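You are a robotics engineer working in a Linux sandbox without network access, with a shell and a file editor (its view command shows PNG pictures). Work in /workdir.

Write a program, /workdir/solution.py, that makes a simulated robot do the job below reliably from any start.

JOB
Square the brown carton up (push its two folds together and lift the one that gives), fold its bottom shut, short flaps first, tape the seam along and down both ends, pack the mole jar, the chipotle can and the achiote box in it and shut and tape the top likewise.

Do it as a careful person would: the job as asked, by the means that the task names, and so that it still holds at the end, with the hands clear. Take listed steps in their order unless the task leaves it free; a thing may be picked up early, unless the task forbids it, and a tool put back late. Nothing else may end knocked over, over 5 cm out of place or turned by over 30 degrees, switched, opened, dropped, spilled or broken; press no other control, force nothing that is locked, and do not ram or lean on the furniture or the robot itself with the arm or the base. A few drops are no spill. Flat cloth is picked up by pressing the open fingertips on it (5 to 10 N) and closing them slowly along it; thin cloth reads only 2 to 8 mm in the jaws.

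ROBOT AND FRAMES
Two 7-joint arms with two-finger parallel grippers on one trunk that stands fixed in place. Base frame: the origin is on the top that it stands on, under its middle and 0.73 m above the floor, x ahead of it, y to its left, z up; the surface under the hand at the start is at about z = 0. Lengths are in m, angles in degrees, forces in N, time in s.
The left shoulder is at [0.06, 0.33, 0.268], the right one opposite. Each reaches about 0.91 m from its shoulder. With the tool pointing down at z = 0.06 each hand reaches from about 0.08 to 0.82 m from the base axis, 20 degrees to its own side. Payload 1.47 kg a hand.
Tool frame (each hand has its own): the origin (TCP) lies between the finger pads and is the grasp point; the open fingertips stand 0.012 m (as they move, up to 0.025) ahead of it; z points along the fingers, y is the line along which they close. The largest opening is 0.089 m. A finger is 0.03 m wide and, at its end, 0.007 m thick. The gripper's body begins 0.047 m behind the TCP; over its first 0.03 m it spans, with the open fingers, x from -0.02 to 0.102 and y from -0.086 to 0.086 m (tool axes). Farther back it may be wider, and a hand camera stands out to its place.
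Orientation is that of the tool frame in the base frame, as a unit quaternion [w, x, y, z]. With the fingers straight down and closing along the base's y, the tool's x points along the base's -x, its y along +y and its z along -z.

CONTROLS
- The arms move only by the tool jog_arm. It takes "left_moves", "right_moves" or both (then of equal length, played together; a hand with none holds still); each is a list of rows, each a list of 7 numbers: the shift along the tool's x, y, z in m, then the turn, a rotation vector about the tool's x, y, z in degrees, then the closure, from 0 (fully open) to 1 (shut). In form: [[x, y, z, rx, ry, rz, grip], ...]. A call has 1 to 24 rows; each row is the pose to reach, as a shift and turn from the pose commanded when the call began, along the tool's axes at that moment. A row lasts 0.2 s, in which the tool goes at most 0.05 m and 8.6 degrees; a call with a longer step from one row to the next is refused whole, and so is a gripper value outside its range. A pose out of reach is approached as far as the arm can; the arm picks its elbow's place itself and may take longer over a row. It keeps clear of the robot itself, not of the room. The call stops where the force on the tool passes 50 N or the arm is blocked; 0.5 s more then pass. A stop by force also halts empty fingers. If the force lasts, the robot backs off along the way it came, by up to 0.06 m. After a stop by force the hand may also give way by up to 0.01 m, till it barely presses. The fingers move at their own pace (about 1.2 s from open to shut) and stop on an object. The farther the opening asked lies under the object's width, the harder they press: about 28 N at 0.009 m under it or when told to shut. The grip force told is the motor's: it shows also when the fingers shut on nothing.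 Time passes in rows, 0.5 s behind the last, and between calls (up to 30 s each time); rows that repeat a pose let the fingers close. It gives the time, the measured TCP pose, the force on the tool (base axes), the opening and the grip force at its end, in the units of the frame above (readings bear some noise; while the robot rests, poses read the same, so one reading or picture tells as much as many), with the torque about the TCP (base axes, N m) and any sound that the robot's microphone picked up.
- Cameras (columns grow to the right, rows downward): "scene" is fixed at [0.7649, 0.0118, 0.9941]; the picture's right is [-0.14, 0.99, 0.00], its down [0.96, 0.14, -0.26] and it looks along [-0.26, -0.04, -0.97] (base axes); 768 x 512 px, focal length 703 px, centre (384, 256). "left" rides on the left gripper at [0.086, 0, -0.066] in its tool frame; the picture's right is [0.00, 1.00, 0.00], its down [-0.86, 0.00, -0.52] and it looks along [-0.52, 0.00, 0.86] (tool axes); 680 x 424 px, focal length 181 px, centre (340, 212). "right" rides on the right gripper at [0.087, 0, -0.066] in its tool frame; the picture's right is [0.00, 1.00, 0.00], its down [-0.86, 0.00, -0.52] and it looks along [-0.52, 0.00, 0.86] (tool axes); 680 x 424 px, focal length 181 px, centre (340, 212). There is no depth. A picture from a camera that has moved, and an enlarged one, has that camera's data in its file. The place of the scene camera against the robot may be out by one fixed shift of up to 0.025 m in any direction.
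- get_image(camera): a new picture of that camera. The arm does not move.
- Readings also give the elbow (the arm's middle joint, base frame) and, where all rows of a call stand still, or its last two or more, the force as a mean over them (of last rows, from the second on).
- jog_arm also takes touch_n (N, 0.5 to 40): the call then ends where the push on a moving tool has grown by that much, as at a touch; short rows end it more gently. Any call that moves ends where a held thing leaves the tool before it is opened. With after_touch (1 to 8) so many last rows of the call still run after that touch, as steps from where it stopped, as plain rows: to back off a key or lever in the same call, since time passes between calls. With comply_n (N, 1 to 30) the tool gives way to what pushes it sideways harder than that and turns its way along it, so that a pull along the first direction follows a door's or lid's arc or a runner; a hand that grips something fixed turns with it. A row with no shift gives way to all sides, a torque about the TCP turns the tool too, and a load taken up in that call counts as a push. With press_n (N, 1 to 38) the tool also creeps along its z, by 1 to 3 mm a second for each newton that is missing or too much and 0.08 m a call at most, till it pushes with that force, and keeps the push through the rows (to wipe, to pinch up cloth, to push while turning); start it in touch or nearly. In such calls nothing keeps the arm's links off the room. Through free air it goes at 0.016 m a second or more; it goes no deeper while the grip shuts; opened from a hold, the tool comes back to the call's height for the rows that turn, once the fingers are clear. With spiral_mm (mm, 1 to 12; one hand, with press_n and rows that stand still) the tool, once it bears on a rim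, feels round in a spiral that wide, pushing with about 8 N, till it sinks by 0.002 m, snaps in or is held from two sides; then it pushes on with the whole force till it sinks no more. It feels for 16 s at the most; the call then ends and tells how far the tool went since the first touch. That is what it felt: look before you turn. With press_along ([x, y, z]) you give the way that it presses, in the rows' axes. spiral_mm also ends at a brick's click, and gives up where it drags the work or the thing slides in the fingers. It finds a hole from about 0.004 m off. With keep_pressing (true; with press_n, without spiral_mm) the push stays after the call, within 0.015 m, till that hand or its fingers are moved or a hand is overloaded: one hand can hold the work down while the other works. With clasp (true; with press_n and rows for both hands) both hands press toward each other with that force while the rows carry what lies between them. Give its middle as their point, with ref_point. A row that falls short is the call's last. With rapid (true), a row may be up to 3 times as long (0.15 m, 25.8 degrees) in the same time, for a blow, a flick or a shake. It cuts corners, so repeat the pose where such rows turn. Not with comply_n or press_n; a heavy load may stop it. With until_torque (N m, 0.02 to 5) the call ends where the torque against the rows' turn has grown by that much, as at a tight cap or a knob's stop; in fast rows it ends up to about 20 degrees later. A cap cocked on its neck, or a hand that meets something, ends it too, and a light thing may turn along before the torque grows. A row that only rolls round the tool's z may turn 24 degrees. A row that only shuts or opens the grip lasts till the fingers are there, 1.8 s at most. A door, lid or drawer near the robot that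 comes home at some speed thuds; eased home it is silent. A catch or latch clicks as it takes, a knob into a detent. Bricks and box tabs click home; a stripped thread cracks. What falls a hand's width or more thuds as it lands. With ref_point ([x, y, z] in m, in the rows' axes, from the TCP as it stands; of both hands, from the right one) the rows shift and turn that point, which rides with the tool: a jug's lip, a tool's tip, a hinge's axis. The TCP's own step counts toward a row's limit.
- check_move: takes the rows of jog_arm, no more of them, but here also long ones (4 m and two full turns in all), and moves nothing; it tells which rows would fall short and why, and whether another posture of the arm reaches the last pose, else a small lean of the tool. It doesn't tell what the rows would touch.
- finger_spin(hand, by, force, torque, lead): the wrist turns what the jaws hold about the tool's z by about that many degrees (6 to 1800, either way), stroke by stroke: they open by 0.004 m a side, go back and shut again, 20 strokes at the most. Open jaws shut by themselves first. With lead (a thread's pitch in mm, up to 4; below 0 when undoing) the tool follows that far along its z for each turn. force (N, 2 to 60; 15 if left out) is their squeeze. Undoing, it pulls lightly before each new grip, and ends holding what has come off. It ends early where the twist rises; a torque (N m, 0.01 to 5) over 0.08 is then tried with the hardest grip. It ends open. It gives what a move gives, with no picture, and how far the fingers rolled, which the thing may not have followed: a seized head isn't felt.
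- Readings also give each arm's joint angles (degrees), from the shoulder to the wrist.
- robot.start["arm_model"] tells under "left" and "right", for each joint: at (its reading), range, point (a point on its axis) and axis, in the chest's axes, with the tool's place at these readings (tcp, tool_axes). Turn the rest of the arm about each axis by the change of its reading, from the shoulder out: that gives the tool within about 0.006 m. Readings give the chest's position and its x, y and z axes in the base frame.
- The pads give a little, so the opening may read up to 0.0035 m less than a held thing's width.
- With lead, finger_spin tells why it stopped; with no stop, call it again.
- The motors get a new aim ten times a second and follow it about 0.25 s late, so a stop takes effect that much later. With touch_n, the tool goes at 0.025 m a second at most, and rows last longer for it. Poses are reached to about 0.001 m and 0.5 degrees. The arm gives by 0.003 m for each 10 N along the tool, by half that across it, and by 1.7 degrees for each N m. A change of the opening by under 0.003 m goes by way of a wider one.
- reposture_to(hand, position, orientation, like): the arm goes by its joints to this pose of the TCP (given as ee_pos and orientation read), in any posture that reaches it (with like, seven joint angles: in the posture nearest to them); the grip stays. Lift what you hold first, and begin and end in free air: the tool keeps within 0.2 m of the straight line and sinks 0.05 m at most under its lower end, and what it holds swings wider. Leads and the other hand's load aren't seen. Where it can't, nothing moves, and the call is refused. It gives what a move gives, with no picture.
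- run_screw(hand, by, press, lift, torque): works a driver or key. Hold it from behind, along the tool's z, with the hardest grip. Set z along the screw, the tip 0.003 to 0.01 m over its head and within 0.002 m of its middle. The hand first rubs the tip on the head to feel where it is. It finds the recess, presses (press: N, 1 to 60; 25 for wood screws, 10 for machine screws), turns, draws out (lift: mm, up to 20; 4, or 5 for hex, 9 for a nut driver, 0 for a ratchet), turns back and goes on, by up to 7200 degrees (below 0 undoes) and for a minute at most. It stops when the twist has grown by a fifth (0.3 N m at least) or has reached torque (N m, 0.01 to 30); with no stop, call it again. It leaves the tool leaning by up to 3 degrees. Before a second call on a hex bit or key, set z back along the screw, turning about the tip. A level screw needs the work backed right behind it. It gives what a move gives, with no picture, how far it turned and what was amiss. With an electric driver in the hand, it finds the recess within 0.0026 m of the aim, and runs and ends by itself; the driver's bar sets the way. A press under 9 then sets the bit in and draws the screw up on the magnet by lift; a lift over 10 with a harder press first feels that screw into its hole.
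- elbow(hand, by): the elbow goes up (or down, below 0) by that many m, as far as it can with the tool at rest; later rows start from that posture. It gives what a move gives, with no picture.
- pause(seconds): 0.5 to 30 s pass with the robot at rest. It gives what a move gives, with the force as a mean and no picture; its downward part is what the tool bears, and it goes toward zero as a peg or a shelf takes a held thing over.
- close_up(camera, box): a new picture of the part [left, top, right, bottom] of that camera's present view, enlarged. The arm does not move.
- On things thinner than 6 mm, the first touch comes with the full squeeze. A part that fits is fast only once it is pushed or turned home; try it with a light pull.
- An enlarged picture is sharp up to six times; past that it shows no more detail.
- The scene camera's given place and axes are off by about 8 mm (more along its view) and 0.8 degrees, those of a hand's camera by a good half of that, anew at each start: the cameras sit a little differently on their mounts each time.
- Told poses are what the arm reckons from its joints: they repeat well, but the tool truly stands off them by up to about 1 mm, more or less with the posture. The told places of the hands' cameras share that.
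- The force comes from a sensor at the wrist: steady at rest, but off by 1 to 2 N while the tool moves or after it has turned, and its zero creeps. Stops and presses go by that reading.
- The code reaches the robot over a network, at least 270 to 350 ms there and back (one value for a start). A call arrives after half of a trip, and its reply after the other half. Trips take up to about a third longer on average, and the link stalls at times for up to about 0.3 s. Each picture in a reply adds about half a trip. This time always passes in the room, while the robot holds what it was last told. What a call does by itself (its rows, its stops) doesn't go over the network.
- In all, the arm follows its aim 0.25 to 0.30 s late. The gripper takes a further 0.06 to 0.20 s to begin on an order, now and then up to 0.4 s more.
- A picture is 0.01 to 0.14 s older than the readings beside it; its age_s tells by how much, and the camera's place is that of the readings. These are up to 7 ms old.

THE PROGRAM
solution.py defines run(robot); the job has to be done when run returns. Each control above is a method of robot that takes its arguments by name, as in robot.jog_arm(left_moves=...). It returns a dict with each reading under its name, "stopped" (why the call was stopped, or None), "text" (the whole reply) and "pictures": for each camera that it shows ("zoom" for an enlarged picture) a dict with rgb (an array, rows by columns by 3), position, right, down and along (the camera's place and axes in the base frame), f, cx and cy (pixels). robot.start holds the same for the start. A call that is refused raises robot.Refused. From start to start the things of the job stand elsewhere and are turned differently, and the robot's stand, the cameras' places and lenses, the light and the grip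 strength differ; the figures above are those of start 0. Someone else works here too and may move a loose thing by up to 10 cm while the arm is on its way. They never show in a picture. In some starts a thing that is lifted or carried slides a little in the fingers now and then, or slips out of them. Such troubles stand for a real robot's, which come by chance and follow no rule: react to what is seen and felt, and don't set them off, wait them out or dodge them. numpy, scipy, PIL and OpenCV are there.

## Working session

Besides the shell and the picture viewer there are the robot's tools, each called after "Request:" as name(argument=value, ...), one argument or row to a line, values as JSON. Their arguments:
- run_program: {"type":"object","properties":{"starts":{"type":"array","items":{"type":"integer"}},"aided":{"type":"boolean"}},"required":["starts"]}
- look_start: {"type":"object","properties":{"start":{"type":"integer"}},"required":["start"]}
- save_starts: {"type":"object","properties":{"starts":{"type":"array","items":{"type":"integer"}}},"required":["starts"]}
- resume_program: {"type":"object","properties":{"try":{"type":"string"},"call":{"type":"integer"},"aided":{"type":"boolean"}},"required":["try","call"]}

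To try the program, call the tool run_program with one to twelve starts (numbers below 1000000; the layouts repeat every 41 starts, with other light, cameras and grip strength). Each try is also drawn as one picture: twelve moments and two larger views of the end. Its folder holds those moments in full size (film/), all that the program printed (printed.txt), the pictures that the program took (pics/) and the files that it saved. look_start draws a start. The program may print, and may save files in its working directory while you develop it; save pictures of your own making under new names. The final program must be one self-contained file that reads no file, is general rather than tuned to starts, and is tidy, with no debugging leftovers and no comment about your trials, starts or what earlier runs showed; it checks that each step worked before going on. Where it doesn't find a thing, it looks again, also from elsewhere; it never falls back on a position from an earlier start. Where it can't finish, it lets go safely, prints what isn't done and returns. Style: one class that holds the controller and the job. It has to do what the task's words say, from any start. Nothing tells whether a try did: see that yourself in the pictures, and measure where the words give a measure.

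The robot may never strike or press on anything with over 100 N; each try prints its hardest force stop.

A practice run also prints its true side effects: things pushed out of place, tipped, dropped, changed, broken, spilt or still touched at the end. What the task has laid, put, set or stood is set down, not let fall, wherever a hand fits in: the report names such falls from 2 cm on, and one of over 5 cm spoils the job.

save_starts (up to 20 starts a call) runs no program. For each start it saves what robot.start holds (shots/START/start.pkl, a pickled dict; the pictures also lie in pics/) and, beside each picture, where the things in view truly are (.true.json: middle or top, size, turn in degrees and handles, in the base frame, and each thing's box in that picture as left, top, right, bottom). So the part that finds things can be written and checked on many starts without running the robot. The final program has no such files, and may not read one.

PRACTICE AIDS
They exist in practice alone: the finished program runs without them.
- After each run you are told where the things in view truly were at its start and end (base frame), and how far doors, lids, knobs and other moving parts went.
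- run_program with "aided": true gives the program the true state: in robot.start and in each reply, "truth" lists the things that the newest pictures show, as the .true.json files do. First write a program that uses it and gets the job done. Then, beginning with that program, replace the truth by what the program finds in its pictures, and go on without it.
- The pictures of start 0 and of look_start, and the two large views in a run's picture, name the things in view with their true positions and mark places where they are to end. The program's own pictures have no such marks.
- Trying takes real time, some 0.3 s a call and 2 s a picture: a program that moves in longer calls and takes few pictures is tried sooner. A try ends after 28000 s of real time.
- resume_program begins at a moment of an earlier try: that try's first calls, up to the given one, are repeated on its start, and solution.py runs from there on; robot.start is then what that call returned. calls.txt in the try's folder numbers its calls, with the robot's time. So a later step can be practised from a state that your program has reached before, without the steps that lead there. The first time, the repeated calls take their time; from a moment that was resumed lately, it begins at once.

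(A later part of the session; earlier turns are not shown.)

```bash
cd /workdir && cat src/e_job.py
```

```text
    # ------------------------------------------------------------ handling

    def come_down(self, step, newtons=4):
        if not self.move([step], step=0.01, turn=3, touch_n=newtons):
            raise Trouble("a hand has come down on something")

    def squeeze(self):
        """How hard the hands press toward each other."""
        return (self.force("left") - self.force("right")) @ unit(self.aim["left"][0] - self.aim["right"][0]) / 2

    def take(self, hand, name, way, options=(None,)):
        """Grips a thing. way(pose, option) gives the grasp and the poses that the arm should be able to go on to."""
        def steps(pose, option):
            path = way(pose, option)
            return [{hand: w} for w in (moved(path[0], 0.09 * UP), *path)]

        low = self.approach(name, steps, options, ("scene", hand))[0][1]
        if not self.move([low], step=0.01, touch_n=4):
            if norm(self.aim[hand][0] - low[hand][0]) > 0.008:
                raise Trouble(f"the fingers do not get round the {name}")
            self.shift(hand, 0.007 * UP)
        self.grip(hand, 1.0)
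        if not -0.006 < self.width(hand) - WIDTHS[name] < 0.008:
            self.grip(hand, low[hand][2])
            raise Trouble(f"the fingers have missed the {name}")
        self.home.setdefault(name, (self.pose[name], low[hand]))
        self.held[hand] = name
        del self.things[name]

    def put_back(self, hand):
        """Sets what a hand holds down where it was first taken from."""
        name = self.held[hand]
        pose, low = self.home[name]
        self.reach([{hand: moved(low, rise * UP, 1.0)} for rise in (0.1, 0)])
        self.go(hand, moved(low, 0.06 * UP, 1.0), step=0.02)
        self.go(hand, moved(low, 0, 1.0), step=0.005, touch_n=8)
        del self.held[hand], self.home[name]
        self.grip(hand, low[2])
        self.go(hand, moved(low, 0.1 * UP))
        self.note(name, pose)

    # ------------------------------------------------------------ squaring

    def fold_step(self, pose, angle, gap=0.0, rise=0.0, sink=0.0):
        """Both hands at the two folds of a carton that lies on a long wall with this pose and stands open by this angle.

        Each has an edge of a fingertip in the groove of its fold, or stands a gap off it."""
        middle, along, _ = axes_of(pose)
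        lifter = "left" if along[1] > 0 else "right"
        lean = np.interp(angle, (60, 88), (7, 26))
        low = middle - (LONG / 2 + gap + CARD * sin(angle)) * along + (0.03 * sin(lean) + rise) * UP
        high = middle + (LONG / 2 + SHORT * cos(angle) + gap) * along + (CARD + SHORT * sin(angle) + rise - sink) * UP
        half, tip = fingertip(0.75)
        R = frame(-UP * cos(22) - along * sin(22), np.cross(along, UP) * SIDE[lifter])
        return {lifter: (high - R @ vec(0, -SIDE[lifter] * half, tip), R, 0.75), OTHER[lifter]: poke(low, -along, lean, edge=-0.015)}

    @staticmethod
    def lower_wall(pose):
        """The pose of the wall on which a flat or half-open carton lies, and how far it stands open."""
        angle = 90 - pose[3] if len(pose) > 3 else 2.0
        return vec(*placed(-SHORT / 2 * cos(angle) * X, pose[:3])[:2], pose[2]), angle

    def make_room(self):
        """Slides the flat carton aside if the fingers have no room at its folds."""
        rim = slab(LONG + SHORT, 2 * TUBE, 0.008, 0)[0]
        rim = np.concatenate([np.linspace(a, b, 20) for a, b in zip(rim, np.roll(rim, 1, 0))])

        def room(pose):
            step = self.fold_step(*self.lower_wall(pose), gap=0.012)
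            return min(gap_to_blocks(placed(rim, pose), 0, self.blocks(("carton", "table"))),
                       *(self.hand_gap(h, [step[h]], ("carton", "table")) for h in HANDS))

        def way(pose, goal):
            touch = [poke(placed(vec(-0.02, 0, 0.014), p), axes_of(p)[2], 0, 0.0) for p in (pose, goal)]
            return [{"right": w} for w in (moved(touch[0], 0.14 * UP), moved(touch[0], 0.008 * UP), touch[1])]

        now = self.pose["carton"]
        print("room", room(now))  # DEV
        if room(now) > 0.004:
            return
        changes = [vec(x, y, turn) for x in (-0.04, -0.02, 0, 0.02) for y in np.arange(-0.075, 0.08, 0.015) for turn in range(-16, 17, 8)]
        goal = now + max(changes, key=lambda c: min(room(now + c), 0.014) - 0.08 * norm(c * (1, 1, 0.004)))
        print("drag", goal - now, room(goal))  # DEV
        steps = self.approach("carton", way, [goal])[0]
        self.move(steps[1:2])
        self.press("right", -UP, 7, self.force("right"), 0.0005, 0.02)
        self.go("right", moved(steps[2]["right"], (self.aim["right"][0] - steps[2]["right"][0]) * UP), step=0.008, turn=2)
        self.shift("right", 0.08 * UP)
        self.note("carton", goal)

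    def raising(self, pose, end):
        """Steps that come down at the folds and open the carton till it lies square with the pose end."""
        wall, start = self.lower_wall(pose)
        steps = [self.fold_step(wall, start, 0.012, 0.13), self.fold_step(wall, start, 0.012, 0.002)]
        for share in np.linspace(0.05, 1, 14):
            angle = start + (88 - start) * share
            steps.append(self.fold_step(wall + (end - wall) * share ** 2, angle, np.interp(angle, (8, 45, 88), (-0.014, -0.004, 0.0))))
        return steps

    def raise_walls(self):
        """Pushes the two folds together and lifts the one that gives, till the carton lies square."""
        form, self.form = self.form, "lying tube"
        end = self.best_place(TIPPING, *self.clasp_needs(partial(self.tipping, *self.tips()[0])))
        self.form = form
        self.note("carton", self.pose["carton"])
        steps = self.approach("carton", self.raising, [end])[0]
        wall, start = self.lower_wall(self.pose["carton"])
        self.move([self.fold_step(wall, start, 0.012, 0.025)])
        self.come_down(steps[1], 5)
        rest = self.squeeze()
        self.move([self.fold_step(wall, start, -0.007)], step=0.004)
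        if start < 10:
            if self.squeeze() - rest < 3:
                raise Trouble("the fingers have missed the folds")
            self.move([self.fold_step(wall, 7, -0.014), self.fold_step(wall, 7, -0.02 - 0.003 * self.failures)], step=0.003)
            self.show("pushed")  # DEV
        del self.things["carton"]
        if not (self.move(steps[3:9], step=0.012, touch_n=12) and self.move(steps[9:], step=0.012)):
            self.move([self.fold_step(wall, start, -0.007), steps[1]], step=0.012)
            raise Trouble("the fold does not give")
        self.form = "lying tube"
        self.note("carton", (*end, 0))
        self.show("up")  # DEV

    def crease_folds(self, overbend):
        """Bends the lying carton past square by its upper fold, so that it springs back to square."""
        wall = self.pose["carton"][:3]
        lifter, stay = self.fold_step(wall, 90)

        def bent(angle):
            return self.fold_step(wall, angle, (CARD - 0.005 * cos(angle)) / sin(angle), sink=np.interp(angle, (90, 125), (0.009, 0.006)))[lifter]

        self.go(lifter, bent(90), step=0.002)
        self.show("press")  # DEV
        self.shift(stay, 0.1 * UP - 0.08 * axes_of(wall)[1])
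        self.shift(stay, 0.14 * UP - 0.04 * axes_of(wall)[1])
        self.go(lifter, *map(bent, np.linspace(90, overbend, 8)), step=0.012)
        self.call("pause", seconds=10)
        self.show("bent")  # DEV
        self.go(lifter, *map(bent, np.linspace(overbend, 90, 8)), step=0.012)
        self.show("back")  # DEV
        self.shift(lifter, 0.05 * UP + 0.02 * axes_of(wall)[1], step=0.01)

    def square(self):
        if self.failures:
            self.form = "lying tube"
            self.find("carton")
            if self.pose["carton"][3] > 81:
                self.form = "flat"
                self.note("carton", self.pose["carton"][:3])
        if self.form == "flat":
            self.make_room()
        self.raise_walls()
        self.crease_folds(145 + 2 * self.failures)
        self.find("carton")
        if abs(self.pose["carton"][3]) > 9:
            raise Trouble("the carton does not stay square")

    # ------------------------------------------------- turning with two hands

    @staticmethod
    def clasp_way(course, hand, pose, style):
        """One hand's steps to come down beside the carton, clasp it, take it along a course and let go.

        course(pose) gives its track of (middle, heading, roll), the half of its length and the tool's least lean."""
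        track, half, lean = course(pose)

        def step(point, turn, roll, gap, rise=0.0):
            along = rot(UP, turn) @ X
            return {hand: poke(point + SIDE[hand] * (half + gap) * along + rise * UP, SIDE[hand] * along,
                               lean + style[1], 0.5, rot(along, -roll - style[0]), -0.015)}

        return ([step(*track[0], 0.03, 0.05), step(*track[0], 0.016)] + [step(*w, -0.008) for w in track]
                + [step(*track[-1], 0.02), step(*track[-1], 0.035, 0.05)])

    def clasp_needs(self, course):
        return [(partial(self.clasp_way, course, hand), STYLES) for hand in HANDS]

    def carry(self, course, form, goal):
        """Clasps the carton between both hands and takes it along a course, at whose end it has this form and pose."""
        def way(pose, styles):
            return [{**left, **right} for left, right in zip(*(self.clasp_way(course, h, pose, s) for h, s in zip(HANDS, styles)))]

        def options(pose):
            return [[self.choose(partial(one, pose), styles)[0] for one, styles in self.clasp_needs(course)]]

        steps, option = self.approach("carton", way, options)
        self.come_down(steps[1])
        rest = self.squeeze()
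        try:
            self.move(steps[2:3], step=0.005)
            print("clasp", option, round(self.squeeze() - rest, 1))  # DEV
            if self.squeeze() - rest < 3:
                raise Trouble("the hands have missed the carton")
            del self.things["carton"]
            there = self.move(steps[3:-3], step=0.02, turn=5)
            if not there and steps_between(self.aim["left"], steps[-3]["left"], 0.02, 5) > 3:
                self.move([{h: moved(self.aim[h], -0.005 * UP) for h in HANDS}], step=0.002)
                raise Trouble("the carton was stopped on its way")
            self.form = form
            self.note("carton", goal)
            self.move(steps[-3:-2], step=0.002)
            self.show("carried %.1f" % (self.squeeze() - rest))  # DEV
        finally:
            apart = unit((self.aim["left"][0] - self.aim["right"][0]) * (1, 1, 0))
            self.move([{h: moved(self.aim[h], 0.028 * SIDE[h] * apart) for h in HANDS}], step=0.008)
            self.move([{h: moved(self.aim[h], 0.015 * SIDE[h] * apart + 0.05 * UP) for h in HANDS}])

    def tips(self):
        """The three quarter turns: which way round, the carton's half depth and height before, and where it is clasped."""
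        return ((np.sign(sin(self.pose["carton"][2])), TUBE, FLANK, (0, 0.006)),
                (-1, FLANK, TALL / 2, (0, 0.035)), (-1, TALL / 2, FLANK, (-0.024, 0)))

    @staticmethod
    def tipping(way_round, depth, height, hold, pose):
        """The course of a quarter turn about the carton's length: its far side goes up if way_round is 1, down if it is -1.

        hold is where the hands clasp its ends: away from the robot and up, from their middle."""
        (middle, along, across), track = axes_of(pose, left=True), []
        for share, rise in ((0, 0), *((s, 0.008) for s in np.linspace(0, 1, 10)), (1, 0.001)):
            angle = 90 * share * way_round
            point = middle + (height * cos(angle) + depth * abs(sin(angle)) + rise) * UP
            track.append((point + rot(along, -angle) @ (hold[0] * across + hold[1] * UP), heading(along), angle - 45 * way_round))
        return track, END, 29 + abs(sum(pose[3:]))

    def tip_over(self, number, form):
        if self.form != form:
            if number:
                self.set_for(TIPPING, *(need for tip in self.tips()[number:] for need in self.clasp_needs(partial(self.tipping, *tip))))
            self.carry(partial(self.tipping, *self.tips()[number]), form, self.pose["carton"][:3])
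        self.upright = number == 2
        self.find("carton")

    def swivel(self, goal):
        """Turns and shifts the carton on the table to this pose, in as many holds as it takes."""
        height, lean = {"tube": (0.15, 28), "low": (0.075, 16), "lying": (0.14, 16), "open": (0.075, 28), "tall": (0.155, 16)}[self.form]
        for _ in range(6):
            now = self.pose["carton"][2]
            sense = np.sign(goal[2] - now)
            skew = 90 + wrap(now - 90 + np.clip(goal[2] - now, -16, 16) / 2, 90) - np.clip(goal[2] - now, -16, 16) / 2 - now
            last = abs(goal[2] + skew - 90) < 50
            end = self.off_leaflet(vec(*goal[:2], goal[2] if last else 90 + 45 * sense - skew))

            def course(pose):
                track = [(self.off_leaflet(pose + (end - pose) * share, 0.012) if share else pose, rise)
                         for share, rise in ((0, 0), *((s, 0.005) for s in np.linspace(0, 1, 9)), (1, 0))]
                return [(vec(*p[:2], height + rise), p[2] + skew, 0) for p, rise in track], self.size()[int(abs(wrap(skew, 180)) > 45)] / 2, lean

            self.carry(course, self.form, end)
            if last:
                return
        raise Trouble("the carton does not turn")

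    def set_for(self, headings, *needs, near=None):
        """Moves the carton, if need be, to where the hands have room for what is needed; near picks which way round."""
        goal = self.best_place(headings, *needs).copy()
        if near is not None:
            goal[2] += 180 * round((near - goal[2]) / 180)
        if (goal != self.pose["carton"]).any():
            self.swivel(goal)

    # ------------------------------------------------------------- folding

    def deck(self):
        """The height of the side that is being shut."""
        return LOW if self.upright else TALL

    def short_flap_way(self, start, end, radius, pose, roll):
        middle, along, across = axes_of(pose, left=True)

        def step(angle, off=0.0, rise=0.0):
            edge, lean = 0.015 if angle > 75 else -0.015, np.interp(angle, (0, 65), (2, 15))
            out = END - CARD / 2 - (radius - edge) * sin(angle) + (CARD / 2 + off) * cos(angle)
            up = self.deck() - 0.006 + (radius - edge) * cos(angle) + (CARD / 2 + off) * sin(angle) + rise
            point = middle + sin(roll) * (0.1 * across + 0.006 * UP) + up * UP
            return {h: poke(point + SIDE[h] * out * along, SIDE[h] * along, lean, 1.0, rot(along, -roll), edge) for h in HANDS}

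        return [step(start, 0.022, 0.05), step(start, 0.018), *map(step, np.linspace(start, end, 11)), step(110), step(90), step(80, 0, 0.1)]

    def bend_short_flaps(self, start, end, radius, seconds):
        """Takes both short flaps from one angle to another with the fingertips, holds them there and lets go."""
        steps = self.approach("carton", partial(self.short_flap_way, start, end, radius), (0, 12, 24))[0]
        self.come_down(steps[1], 6)
        bent = self.move(steps[2:-3], step=0.006, touch_n=14)
        self.call("pause", seconds=seconds if bent else 0.5)
        pushes = {h: self.force(h) for h in HANDS}
        self.show("shorts")  # DEV
        if not bent:
            raise Trouble("something is in the way of a short flap")
        self.move(steps[-3:], step=0.015)
        self.call("pause", seconds=0.5)
        self.show("shorts %.1f %.1f" % tuple(norm(pushes[h] - self.force(h)) for h in HANDS))  # DEV
        if min(norm(pushes[h] - self.force(h)) for h in HANDS) < 0.8:
            raise Trouble("a hand has missed its short flap")
        self.form = "low trough" if self.upright else "tall trough"

    def fold_short_flaps(self):
        """Folds the short flaps in, then creases them so far that they spring back to level."""
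        if "trough" not in self.form:
            self.bend_short_flaps(0, 115, 0.062, 1)
        self.bend_short_flaps(65, 150, 0.076, 15)

    def hold_pose(self, pose, rise=0.0, opened=1.0):
        """The left hand with a finger on each long flap or, before it has opened, with both on the far one."""
        middle, along, across = axes_of(pose, left=True)
        point = middle + 0.05 * along + 0.03 * (1 - opened) * across + (self.deck() + rise) * UP
        return poke(point, along, 42, 1 - 0.7 * opened, edge=0.015)

    def long_flap_way(self, pose, _=None):
        middle, along, across = axes_of(pose, left=True)

        def step(angle, off=0.0, rise=0.0):
            off += CARD / 2 + 0.007 * cos(angle)
            radius = np.interp(angle, (30, 90), (0.064, 0.057))
            out, up = FLANK - CARD / 2 - radius * sin(angle) + off * cos(angle), radius * cos(angle) + off * sin(angle) + rise
            return {h: poke(middle + s * along + SIDE[h] * out * across + (self.deck() - CARD / 2 + up) * UP, SIDE[h] * along, 42, edge=0.015)
                    for h, s in zip(HANDS, (0.05, -0.004))}

        return [step(0, 0.03, 0.05), step(0, 0.022)] + [step(a, -0.004 * sin(a)) for a in range(0, 91, 10)]

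    def fold_long_flaps(self):
        """Bends both long flaps in and leaves the left hand holding them down."""
        steps = self.approach("carton", self.long_flap_way)[0]
        pose = self.pose["carton"]
        self.come_down(steps[1])
        if not self.move(steps[2:], step=0.008, touch_n=18):
            self.show("jam")  # DEV
            self.move(steps[4::-1], step=0.015)
            self.bend_short_flaps(65, 155, 0.076, 30)
            raise Trouble("the long flaps catch on the short ones")
        self.show("longs")  # DEV
        self.form = "low" if self.upright else "tall"
        self.note("carton", pose)
        along = axes_of(pose, left=True)[1]
        for opened in (0.25, 0.5, 0.75, 1):
            place, R, grip = self.hold_pose(pose, 0.003 * opened - 0.001, opened)
            self.go("left", (place, rot(along, 5) @ R, grip))
        self.go("left", self.hold_pose(pose, -0.007), step=0.002, turn=2)
        self.holding_down = True
        self.shift("right", 0.02 * UP, step=0.005)
        self.shift("right", 0.04 * UP - 0.03 * along)
        if not 4 < self.force("left")[2] < 25:
            self.let_go()
            raise Trouble("the left hand does not hold the long flaps down")
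        self.show("held")  # DEV

    def hold_down(self):
        self.approach("carton", lambda pose, _: [{"left": self.hold_pose(pose, rise)} for rise in (0.08, 0)])
        self.come_down({"left": self.hold_pose(self.pose["carton"], 0.012)}, 5)
        if self.go("left", self.hold_pose(self.pose["carton"], -0.01), step=0.004, touch_n=5):
            raise Trouble("the left hand has missed the carton")
        self.go("left", self.hold_pose(self.pose["carton"], -0.007), step=0.003)
        self.holding_down = True

    def let_go(self):
        along = axes_of(self.pose["carton"], left=True)[1]
        self.holding_down = False
        self.go("left", moved(self.aim["left"], 0.025 * UP), moved(self.aim["left"], 0.08 * UP + 0.1 * along + 0.05 * X + 0.05 * Y))

    # -------------------------------------------------------------- taping

    @staticmethod
    def gun_grasp(pose, _=None):
        return [(placed(vec(GUN_GRIP, 0, 0.037), pose), frame(-UP, -axes_of(pose)[1]), 0.35)]

    def handle_width(self):
        """How wide the gun's red handle looks to the hand that holds it; this changes if it tilts in the fingers."""
        picture = self.robot.get_image(camera="right")["pictures"]["right"]
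        view = View(picture, self.cameras["right"], np.zeros((0, 3)), np.zeros(0))
        place, axes = self.measured("right")
        u, v = view.project(place + axes @ vec(0.07, 0, -0.009))[0].astype(int)
        return (view.colour("red")[v - 15:v + 15, u - 80:u + 80] > 0).sum(1).mean()

    def take_gun(self):
        """Brings the gun to the start of a strip, and looks how it then lies in the fingers."""
        self.gun_tilt = 0.0
        self.take("right", "tape gun", self.gun_grasp)
        gripped = self.handle_width()
        self.shift("right", 0.1 * UP, step=0.012)
        self.reach(self.strip_way(self.pose["carton"]))
        tilt = 43 * (self.handle_width() / max(gripped, 1) - 1.015)
        print("handle %.1f" % tilt)  # DEV
        if abs(tilt) > 8:
            raise Trouble("the tape gun has slid in the fingers")
        self.gun_tilt = tilt

    def roller_at(self, along_seam, height, pose=None):
        """The right hand with the gun upright and its roller at this place over the carton's middle line."""
        middle, along, across = axes_of(self.pose["carton"] if pose is None else pose, left=True)
        R = rot(across, 8) @ frame(across, UP)
        return middle + along_seam * along + (self.deck() + height) * UP - R @ ROLLER, R @ rot(Y, -self.gun_tilt), 1.0

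    def strip_way(self, pose, _=None):
        wall = -END - ROLLER_RADIUS
        track = (wall - 0.03, 0.04), (wall - 0.011, -0.05 if self.upright else -0.056), (wall, 0.02), (0.035, 0.012), (0.06, 0.13)
        return [{"right": self.roller_at(*w, pose)} for w in track]

    def roll(self, by, press, newtons, rest, give, most):
        """Presses the roller on the carton and rolls it on, as long as the carton is not pushed away."""
        if not self.press("right", press, newtons, rest, give, most):
            raise Trouble("the roller does not bear on the carton")
        self.shift("right", by, step=0.0045)
        print("roll", (self.force("right") - rest).round(1), len(self.sounds))  # DEV
        if (rest - self.force("right")) @ unit(by) > 4:
            self.shift("right", -0.01 * unit(by) - 0.01 * press)
            raise Trouble("the roller has caught on something")

    def lay_strip(self):
        """Rolls tape up the carton's right end and along the seam to past its middle, and draws the gun off."""
        along, wall, steps = axes_of(self.pose["carton"], left=True)[1], -END - ROLLER_RADIUS, self.strip_way(self.pose["carton"])
        self.move(steps[:1])
        self.call("pause", seconds=0.5)
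        rest, self.sounds = self.force("right"), []
        self.move(steps[1:2], step=0.015)
        for most in (0.04, 0.006):
            self.roll(0.019 * UP, along, 4.5, rest, 0.002, most)
        self.press("right", along, 4.5, rest, 0.002, 0.006)
        self.go("right", self.roller_at(wall - 0.006, -0.008), self.roller_at(wall, 0.026), self.roller_at(0.018 - END, 0.024), step=0.008)
        self.roll(0.04 * along, -UP, 7, rest, 0.0006, 0.035)
        if "rip" not in self.sounds:
            raise Trouble("no tape comes off the roll")
        self.let_go()
        for _ in range(2):
            self.roll(0.05 * along, -UP, 7, rest, 0.0006, 0.01)
        self.go("right", self.roller_at(0.035, 0.03), steps[-1]["right"], step=0.015)

    def face_the_end(self):
        """Takes the right hand to where its camera sees the carton's right end and its seam."""
        def way(roll):
            middle, along, _ = axes_of(self.pose["carton"], left=True)
            return [{"right": poke(middle - (END + 0.03) * along + (self.deck() + 0.05) * UP, -along, 12, 0.0, rot(along, -roll))}]

        self.reach(way(self.choose(way, ROLLS, ("carton",))[0]))

    def check_strip(self):
        """Looks whether the tape's colour shows all along the strip, on both sides of the seam."""
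        self.face_the_end()
        views = self.find("carton")
        middle, along, across = axes_of(self.pose["carton"], left=True)
        wall = [middle - END * along + (self.deck() - down) * UP for down in (0.05, 0.032, 0.012)]
        top = [middle + s * along + self.deck() * UP for s in np.arange(-0.112, 0.015, 0.02)]
        points, shows = np.array(wall + top)[:, None, None] + vec((-0.012, -0.042), (0.012, 0.042))[..., None] * across, 0
        for view in views:
            tones = np.mean([view.sample(points + d * across) for d in (-0.003, 0, 0.003)], 0)
            contrast = np.nan_to_num(np.abs(tones[:, :, 0] - tones[:, :, 1])[..., :2].sum(-1))
            contrast[:len(wall)] *= (view.place - middle) @ along < -END - 0.03
            shows = np.maximum(shows, contrast)
        print("tape", np.int32(100 * shows.min(1)))  # DEV
        if shows.min() < 0.09:
            raise Trouble("the tape has not stuck all along")

    def tape_half(self):
        if self.holding_down:
            self.face_the_end()
            self.find("carton")
        else:
            self.hold_down()
        self.take_gun()
        self.lay_strip()
        self.put_back("right")
        self.check_strip()
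        self.taped_at = self.pose["carton"][2]

    def face_the_gun(self):
        self.set_for(TAPING, (self.strip_way, [None]), (self.long_flap_way, [None]), (partial(self.short_flap_way, 0, 150, 0.07), (0, 12, 24)))

    def turn_round(self):
        self.set_for(TAPING, (self.strip_way, [None]), near=self.taped_at - 180)
```

```bash
cd /workdir && sed -n 165,210p src/a_geom.py; sed -n 1,45p src/c_motion.py; cat src/d_find.py
```

```text
        t = self.points - np.einsum("nkij,kj->nki", R, self.points)
        for k in range(1, 7):
            t[:, k] = t[:, k - 1] + np.einsum("nij,nj->ni", R[:, k - 1], t[:, k])
            R[:, k] = R[:, k - 1] @ R[:, k]
        return R, t

    def pose(self, q):
        R, t = self.links(q)
        return R[:, 6] @ self.tcp + t[:, 6], R[:, 6] @ self.tool

    def balls(self, q):
        R, t = self.links(q)
        return np.einsum("nsij,sj->nsi", R[:, self.link], self.local) + t[:, self.link]

    def solve(self, q, place, axes, rounds):
        """Moves the postures to a tool pose by the least joint motion; also gives what is left of the error."""
        for k in range(rounds + 1):
            R, t = self.links(q)
            tcp = R[:, 6] @ self.tcp + t[:, 6]
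            twist = Rotation.from_matrix(axes @ np.swapaxes(R[:, 6] @ self.tool, 1, 2)).as_rotvec()
            error = np.hstack([place - tcp, twist])
            if k == rounds or np.abs(error).max() < 3e-4:
                break
            spin = np.einsum("nkij,kj->nki", R, self.axes)
            lever = tcp[:, None] - np.einsum("nkij,kj->nki", R, self.points) - t
            Jt = np.concatenate([np.cross(spin, lever), spin], 2)
            dq = np.degrees(Jt @ np.linalg.solve(np.swapaxes(Jt, 1, 2) @ Jt + 2e-5 * np.eye(6), error[..., None]))[..., 0]
            dq *= np.minimum(1, 25 / (np.abs(dq).max(1, keepdims=True) + 1e-9))
            q = np.clip(q + dq, *self.range)
        return q, np.abs(error).max(1)

    def postures(self, place, axes, near, rng, tries=120):
        """Distinct postures that reach a tool pose."""
        seeds = rng.uniform([-100, -60, -110, 40, -170, -70, -170], [100, 70, 110, 150, 170, 130, 170], (tries, 7))
        q, error = self.solve(np.vstack([near, near + rng.normal(0, 20, (15, 7)), seeds]), place, axes, 22)
        q = q[(error < 1e-3) & (np.abs(q[:, 0]) < 115) & (np.abs(q[:, 2]) < 115)]
        return q[np.sort(np.unique(np.round(q / 14), axis=0, return_index=True)[1])]

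    def slack(self, q):
        """Degrees left to the nearest joint limit, to a stretched elbow or to a locked shoulder."""
        return np.minimum.reduce([np.minimum(q - self.range[0], self.range[1] - q).min(-1), q[..., 3] - 30,
                                  np.hypot(q[..., 1], np.abs(q[..., 2]) - 90) - 5])


class Packer:
    """Drives both arms and does the job."""

    def __init__(self, robot):
        self.robot, self.reply = robot, robot.start
        self.rng = np.random.default_rng(0)
        self.arm = {h: Arm(robot.start["arm_model"][h], np.array(robot.start["chest position"])) for h in HANDS}
        self.aim = {h: (*self.measured(h), 0.0) for h in HANDS}  # commanded place, axes and grip
        self.held = {}  # hand: the name of what it holds
        self.home = {}  # name: the pose of a thing that was taken, and that of the hand which took it
        self.things = {}  # name: obstacle blocks
        self.pose = {}  # name: x, y and heading
        self.form = "flat"  # the carton's shape
        self.upright = False  # whether its top is up
        self.table_end = None  # how far out the carton's middle may stand
        self.taped_at = None  # the carton's heading when the last strip was laid
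        self.gun_tilt = 0.0  # how far the gun has tilted in the fingers
        self.failures = 0  # how often the present step has gone wrong
        self.holding_down = False  # whether the left hand presses on the carton
        self.sounds = []
        self.cameras = {"left": new_camera(1), "right": new_camera(1), "scene": new_camera(0.5)}

    # ------------------------------------------------------------ readings

    def measured(self, hand):
        w, x, y, z = self.reply[hand + "_orientation"]
        return np.array(self.reply[hand + "_ee_pos"]), Rotation.from_quat([x, y, z, w]).as_matrix()

    def joints(self, hand):
        return np.array(self.reply[hand + "_joint angles"])

    def force(self, hand):
        return np.array(self.reply.get(hand + "_mean force", self.reply[hand + "_wrist_force"]))

    def width(self, hand):
        return self.reply[hand + "_gripper_width"]

    def tool_balls(self, hand, grip):
        """Balls round a hand and what it holds, in its tool frame."""
        return np.vstack([hand_balls(grip), *(LOADS[self.held[hand]] if hand in self.held else ())])

    def check_held(self):
        for hand, name in self.held.items():

    # ------------------------------------------------------------- finding

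    def views(self, pictures):
        balls = [np.concatenate(part) for part in zip(*(self.standing(h) for h in HANDS))]
        return [View(picture, self.cameras[name], *balls) for name, picture in pictures.items()]

    def look(self, cameras=("scene", "left", "right")):
        return self.views({name: self.robot.get_image(camera=name)["pictures"][name] for name in cameras})

    def size(self):
        return np.ptp(SHAPES[self.form][0][0].reshape(-1, 3), axis=0)

    def outline(self, name):
        """Prisms that hold a thing."""
        if name == "tape gun":
            return [slab(0.14, 0.03, 0, 0.048), slab(0.106, 0.12, 0, 0.058, HUB - 0.007 * Y), slab(0.08, 0.07, 0, 0.056, (0.21, -0.012, 0))]
        if name == "leaflet":
            return [slab(0.01, 0.42, 0, 0.3) @ LEAFLET_LEAN.T]
        if name in GOODS:
            return [slab(*GOODS[name][:2], 0, GOODS[name][2] + CARD)]
        if name == "carton" and self.form == "open":
            return SHAPES["open"][0][0]
        length, width, height = (0.3, 0.15, 0.014) if name == "tray" else self.size()
        return [slab(length, width, 0, height)]

    def note(self, name, pose):
        """Records where a thing is, also as an obstacle."""
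        self.pose[name], self.things[name] = np.array(pose, float), []
        for prism in self.outline(name):
            corners = placed(prism, pose)
            R = frame(placed(prism[1, 0], pose[:3]) - placed(prism[0, 0], pose[:3]), corners[0, 0] - corners[0, 1])
            self.things[name].append(block(corners.mean((0, 1)), R, np.ptp(corners.reshape(-1, 3) @ R, axis=0)))

    def hide(self, views, name):
        for view in views:
            for prism in self.outline(name):
                view.hide(placed(prism * (1.03, 1.03, 1), self.pose[name]))

    def spy(self, views, name, *ranges):
        """Looks for a thing in the views and records it. Tells whether it is there."""
        shape = SHAPES[self.form if name == "carton" else name]
        pose = search(views, shape, *ranges)
        mark = quality(views, shape, pose)
        self.report(name, pose, mark)  # DEV
        if mark < LEAST_QUALITY.get(name, 0.15):
            return False
        self.note(name, pose)
        return True

    def spy_near(self, views, name, reach, pose):
        if name == "carton":
            bulk = [block((*pose[:2], self.size()[2] / 2), rot(UP, pose[2]), self.size())]
            for view in views:  # from close by, a flap that stands a little askew would count for too much
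                view.trust *= np.clip(gap_to_blocks(view.place[None], 0, bulk) / 0.35, 0.05, 1) ** 2
            slant = [(-30, 90, 15)] if self.form == "lying tube" else []
            return self.spy(views, name, *around(pose, reach, 0.04, 24 if reach < 0.2 else 84, 12), *slant)
        if name == "tape gun":
            hub = search(views, [(drum(0.037, 0.053, 0.055), "red", 1)], *around(placed(HUB, pose), reach + 0.05, 0.025))
            return self.spy(views, name, *around((*hub[:2], pose[2]), 0.14, 0.02, 180, 10))
        return self.spy(views, name, *around(pose, reach, 0.02, 60 * (name == "achiote box"), 60))

    def find(self, name, cameras=("scene", "left", "right")):
        """Looks for a thing near its last place and, if it is not there, all round from above."""
        for reach in (0.12, 0.4):
            views = self.look(cameras)
            for other in self.pose if name != "carton" else ():
                if other == "carton" or reach > 0.2 and other not in (name, "tray"):
                    self.hide(views, other)
            if self.spy_near(views, name, reach, self.pose[name]):
                return views
            if reach < 0.2:
                self.stand_back()
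                cameras = self.cameras
        raise Trouble(f"the {name} is not to be seen as it should be")

    def stand_back(self):
        """Takes the free hands up to where their cameras overlook the table: after each failure to other places."""
        x = max(0.5, self.pose["leaflet"][0] + 0.15) if "leaflet" in self.pose else 0.55
        apart, rise = ((0.24, 0), (0.34, 0.04), (0.16, 0.07))[self.failures % 3]
        height = (0.24 if self.form == "flat" else 0.33) + rise
        free = [h for h in HANDS if h not in self.held and not (self.holding_down and h == "left")]
        if free:
            self.reach([{h: (vec(x, -0.08 + apart * SIDE[h], height), frame(-UP, X), 0.0) for h in free}])

    def fence(self):
        """Keeps the arms from what may stand beside and behind the things on the table."""
        sides = [middle[1] + s * np.abs(R[1]) @ half for name, blocks in self.things.items()
                 if name in ("tape gun", "tray") for middle, R, half in blocks for s in (-1, 1)]
        right, left = min([-0.6] + [y - 0.09 for y in sides]), max([0.46] + [y + 0.02 for y in sides])
        self.things["table"] = [block((0.4, 0, -0.05), np.eye(3), (2, 2, 0.1))]
        self.things["room"] = [block((0.3, right - 0.1, 0.5), np.eye(3), (2, 0.2, 2)),
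                               block((0.3, left + 0.5, 0.07), np.eye(3), (1.4, 1, 0.2)),
                               block((0.3, left + 0.56, 0.1), np.eye(3), (1.4, 1, 0.28)),
                               block((0, 0, 0.5), np.eye(3), (0.08, 0.08, 1)),
                               block((-0.3, 0, 0.5), np.eye(3), (0.2, 3, 2))]

    def spy_flat(self, views):
        """Finds the flat carton and learns from it how each camera shows colours."""
        for view in views:
            table = view.sample(mesh((0.3, 0.7, 0.02), (-0.55, 0.4, 0.02), 0))
            if np.isfinite(table).any():
                view.camera.brown[:2] += np.nanpercentile(table, 40, 0)[:2] + (0.19, 0.24)
        if not self.spy(views, "carton", (0.3, 0.8, 0.03), (-0.4, 0.4, 0.03), (6, 180, 12)):
            return False
        for view in views:
            card = view.sample(placed(mesh((-0.17, 0.17, 0.02), (-0.1, 0.1, 0.02), 0.01), self.pose["carton"]))
            if np.isfinite(card).mean() > 0.2:
                view.camera.brown += np.nanmedian(card, 0)
        return True

    def survey(self):
        """Finds everything on the table, from two sides, and calibrates the cameras on the flat carton."""
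        board = (0.2, 0.55, 0.03), (-0.3, 0.3, 0.033), (-48, 49, 12)
        pictures = {name: self.robot.get_image(camera=name)["pictures"][name] for name in self.cameras} \
            if self.things else self.robot.start["pictures"]
        first, views = self.views(pictures), self.views(pictures)
        if self.spy_flat(views):
            self.hide(views, "carton")
        self.spy(views, "leaflet", *board)
        self.fence()
        self.stand_back()
        views = self.look()
        if not self.spy_flat(views):
            raise Trouble("the flat carton is not to be seen")
        pose = calibrate(views + [v for v in first if v.camera.trust == 1], self.pose["carton"])
        # The slot between the upper flaps lies toward the fold that stays on the table.
        slots = [np.nansum([np.nanmean(np.min(view.sample(placed(mesh((s - 0.012, s + 0.0121, 0.002), (-0.095, 0.1, 0.19), 0.012), pose))
                                              .reshape(2, -1, 3)[..., 2], 1)) for view in views])
                 for s in ((SHORT - LONG) / 2, (LONG - SHORT) / 2)]
        self.note("carton", pose + (0, 0, 180 * (slots[1] < slots[0] - 0.3)))
        self.report("carton", self.pose["carton"], slots[0] - slots[1])  # DEV
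        self.table_end = pose[0] + 0.04
        self.hide(views, "carton")
        if self.spy(views, "leaflet", *board):
            self.hide(views, "leaflet")
        else:
            raise Trouble("the leaflet is not to be seen")
        for name, beside in (("tape gun", None), ("achiote box", None), ("chipotle can", "achiote box"), ("mole jar", "chipotle can")):
            if not (beside and self.spy_near(views, name, 0.16, self.pose[beside]) or self.spy_near(views, name, 0.56, vec(0.45, 0, 180))):
                raise Trouble(f"the {name} is not to be seen")
            self.hide(views, name)
        self.spy(views, "tray", *around(np.median([self.pose[name] for name in GOODS], 0), 0.04, 0.008, 88, 4))
        self.fence()

    def approach(self, name, way, options=(None,), cameras=("scene", "left", "right")):
        """Brings the hands to the start of way(pose, option) and looks again. Gives the steps and the option that suits."""
        for _ in range(4):
            was = self.pose[name]
            option = self.choose(partial(way, was), options(was) if callable(options) else options,
                                 (name, "table", "tray" * (name in GOODS)), first=2 if name in GOODS else None)[0]
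            self.reach(way(was, option))
            start = dict(self.aim)
            self.find(name, cameras)
            steps = way(self.pose[name], option)
            if all(steps_between(start[h], steps[0][h], 0.03, 12) == 1 and self.aim[h] is start[h] for h in steps[0]):
                self.move(steps[:1])
                return steps, option
        raise Trouble(f"the {name} does not stay in its place")

    def off_leaflet(self, pose, margin=0.015):
        """The carton's pose, moved out as far as it takes to keep its foot off the leaflet."""
        foot, out, _ = axes_of(self.pose["leaflet"])
        short = margin - ((placed(slab(*self.size()[:2], 0, 0), pose) - foot) @ out).min()
        return pose + max(short, 0) * out

    def best_place(self, headings, *needs):
        """A pose for the carton in which the hands have room for each (way, options) that is needed."""
        now, places = self.pose["carton"], []
        rim = slab(*self.size()[:2], 0.005, 0)[0]
        rim = np.concatenate([np.linspace(a, b, 9) for a, b in zip(rim, np.roll(rim, 1, 0))])
        for (rank, turn), y, margin in product(enumerate(headings), np.arange(-0.21, 0.1, 0.03), (0.015, 0.04, 0.075, 0.11)):
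            pose = self.off_leaflet(vec(0.43 + margin, y, now[2] + wrap(turn - now[2], 180)), margin)
            crowded = sum(max(room - gap_to_blocks(placed(rim, pose), 0, self.things.get(name, [])), 0)
                          for name, room in (("tape gun", 0.09), ("tray", 0.04), *((name, 0.1) for name in GOODS)))
            far = max(norm(pose[:2] - arm.points[0, :2]) for arm in self.arm.values())
            places.append((abs(far - 0.58) + 0.2 * abs(pose[1]) + 0.012 * rank + 3 * crowded + 3 * max(pose[0] - self.table_end, 0), pose))
        places = [pose for _, pose in sorted(places, key=lambda p: p[0])]
        stay = self.form != "lying tube" and min(abs(wrap(turn - now[2], 180)) for turn in headings) < 6
        best, choice = -np.inf, None
        for pose in [now] * int(stay) + places[:8] + places[8:60:3]:
            self.note("carton", pose)
            mark = np.inf
            for way, options in needs:
                if mark > best:
                    mark = min(mark, self.choose(partial(way, pose), options, best=best)[1])
            if mark > best:
                best, choice = mark, pose
            if best > ROOMY - 0.1:
                break
        self.note("carton", now)
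        if best < 0.4: print("place", round(best, 2), choice)  # DEV
        return choice
```

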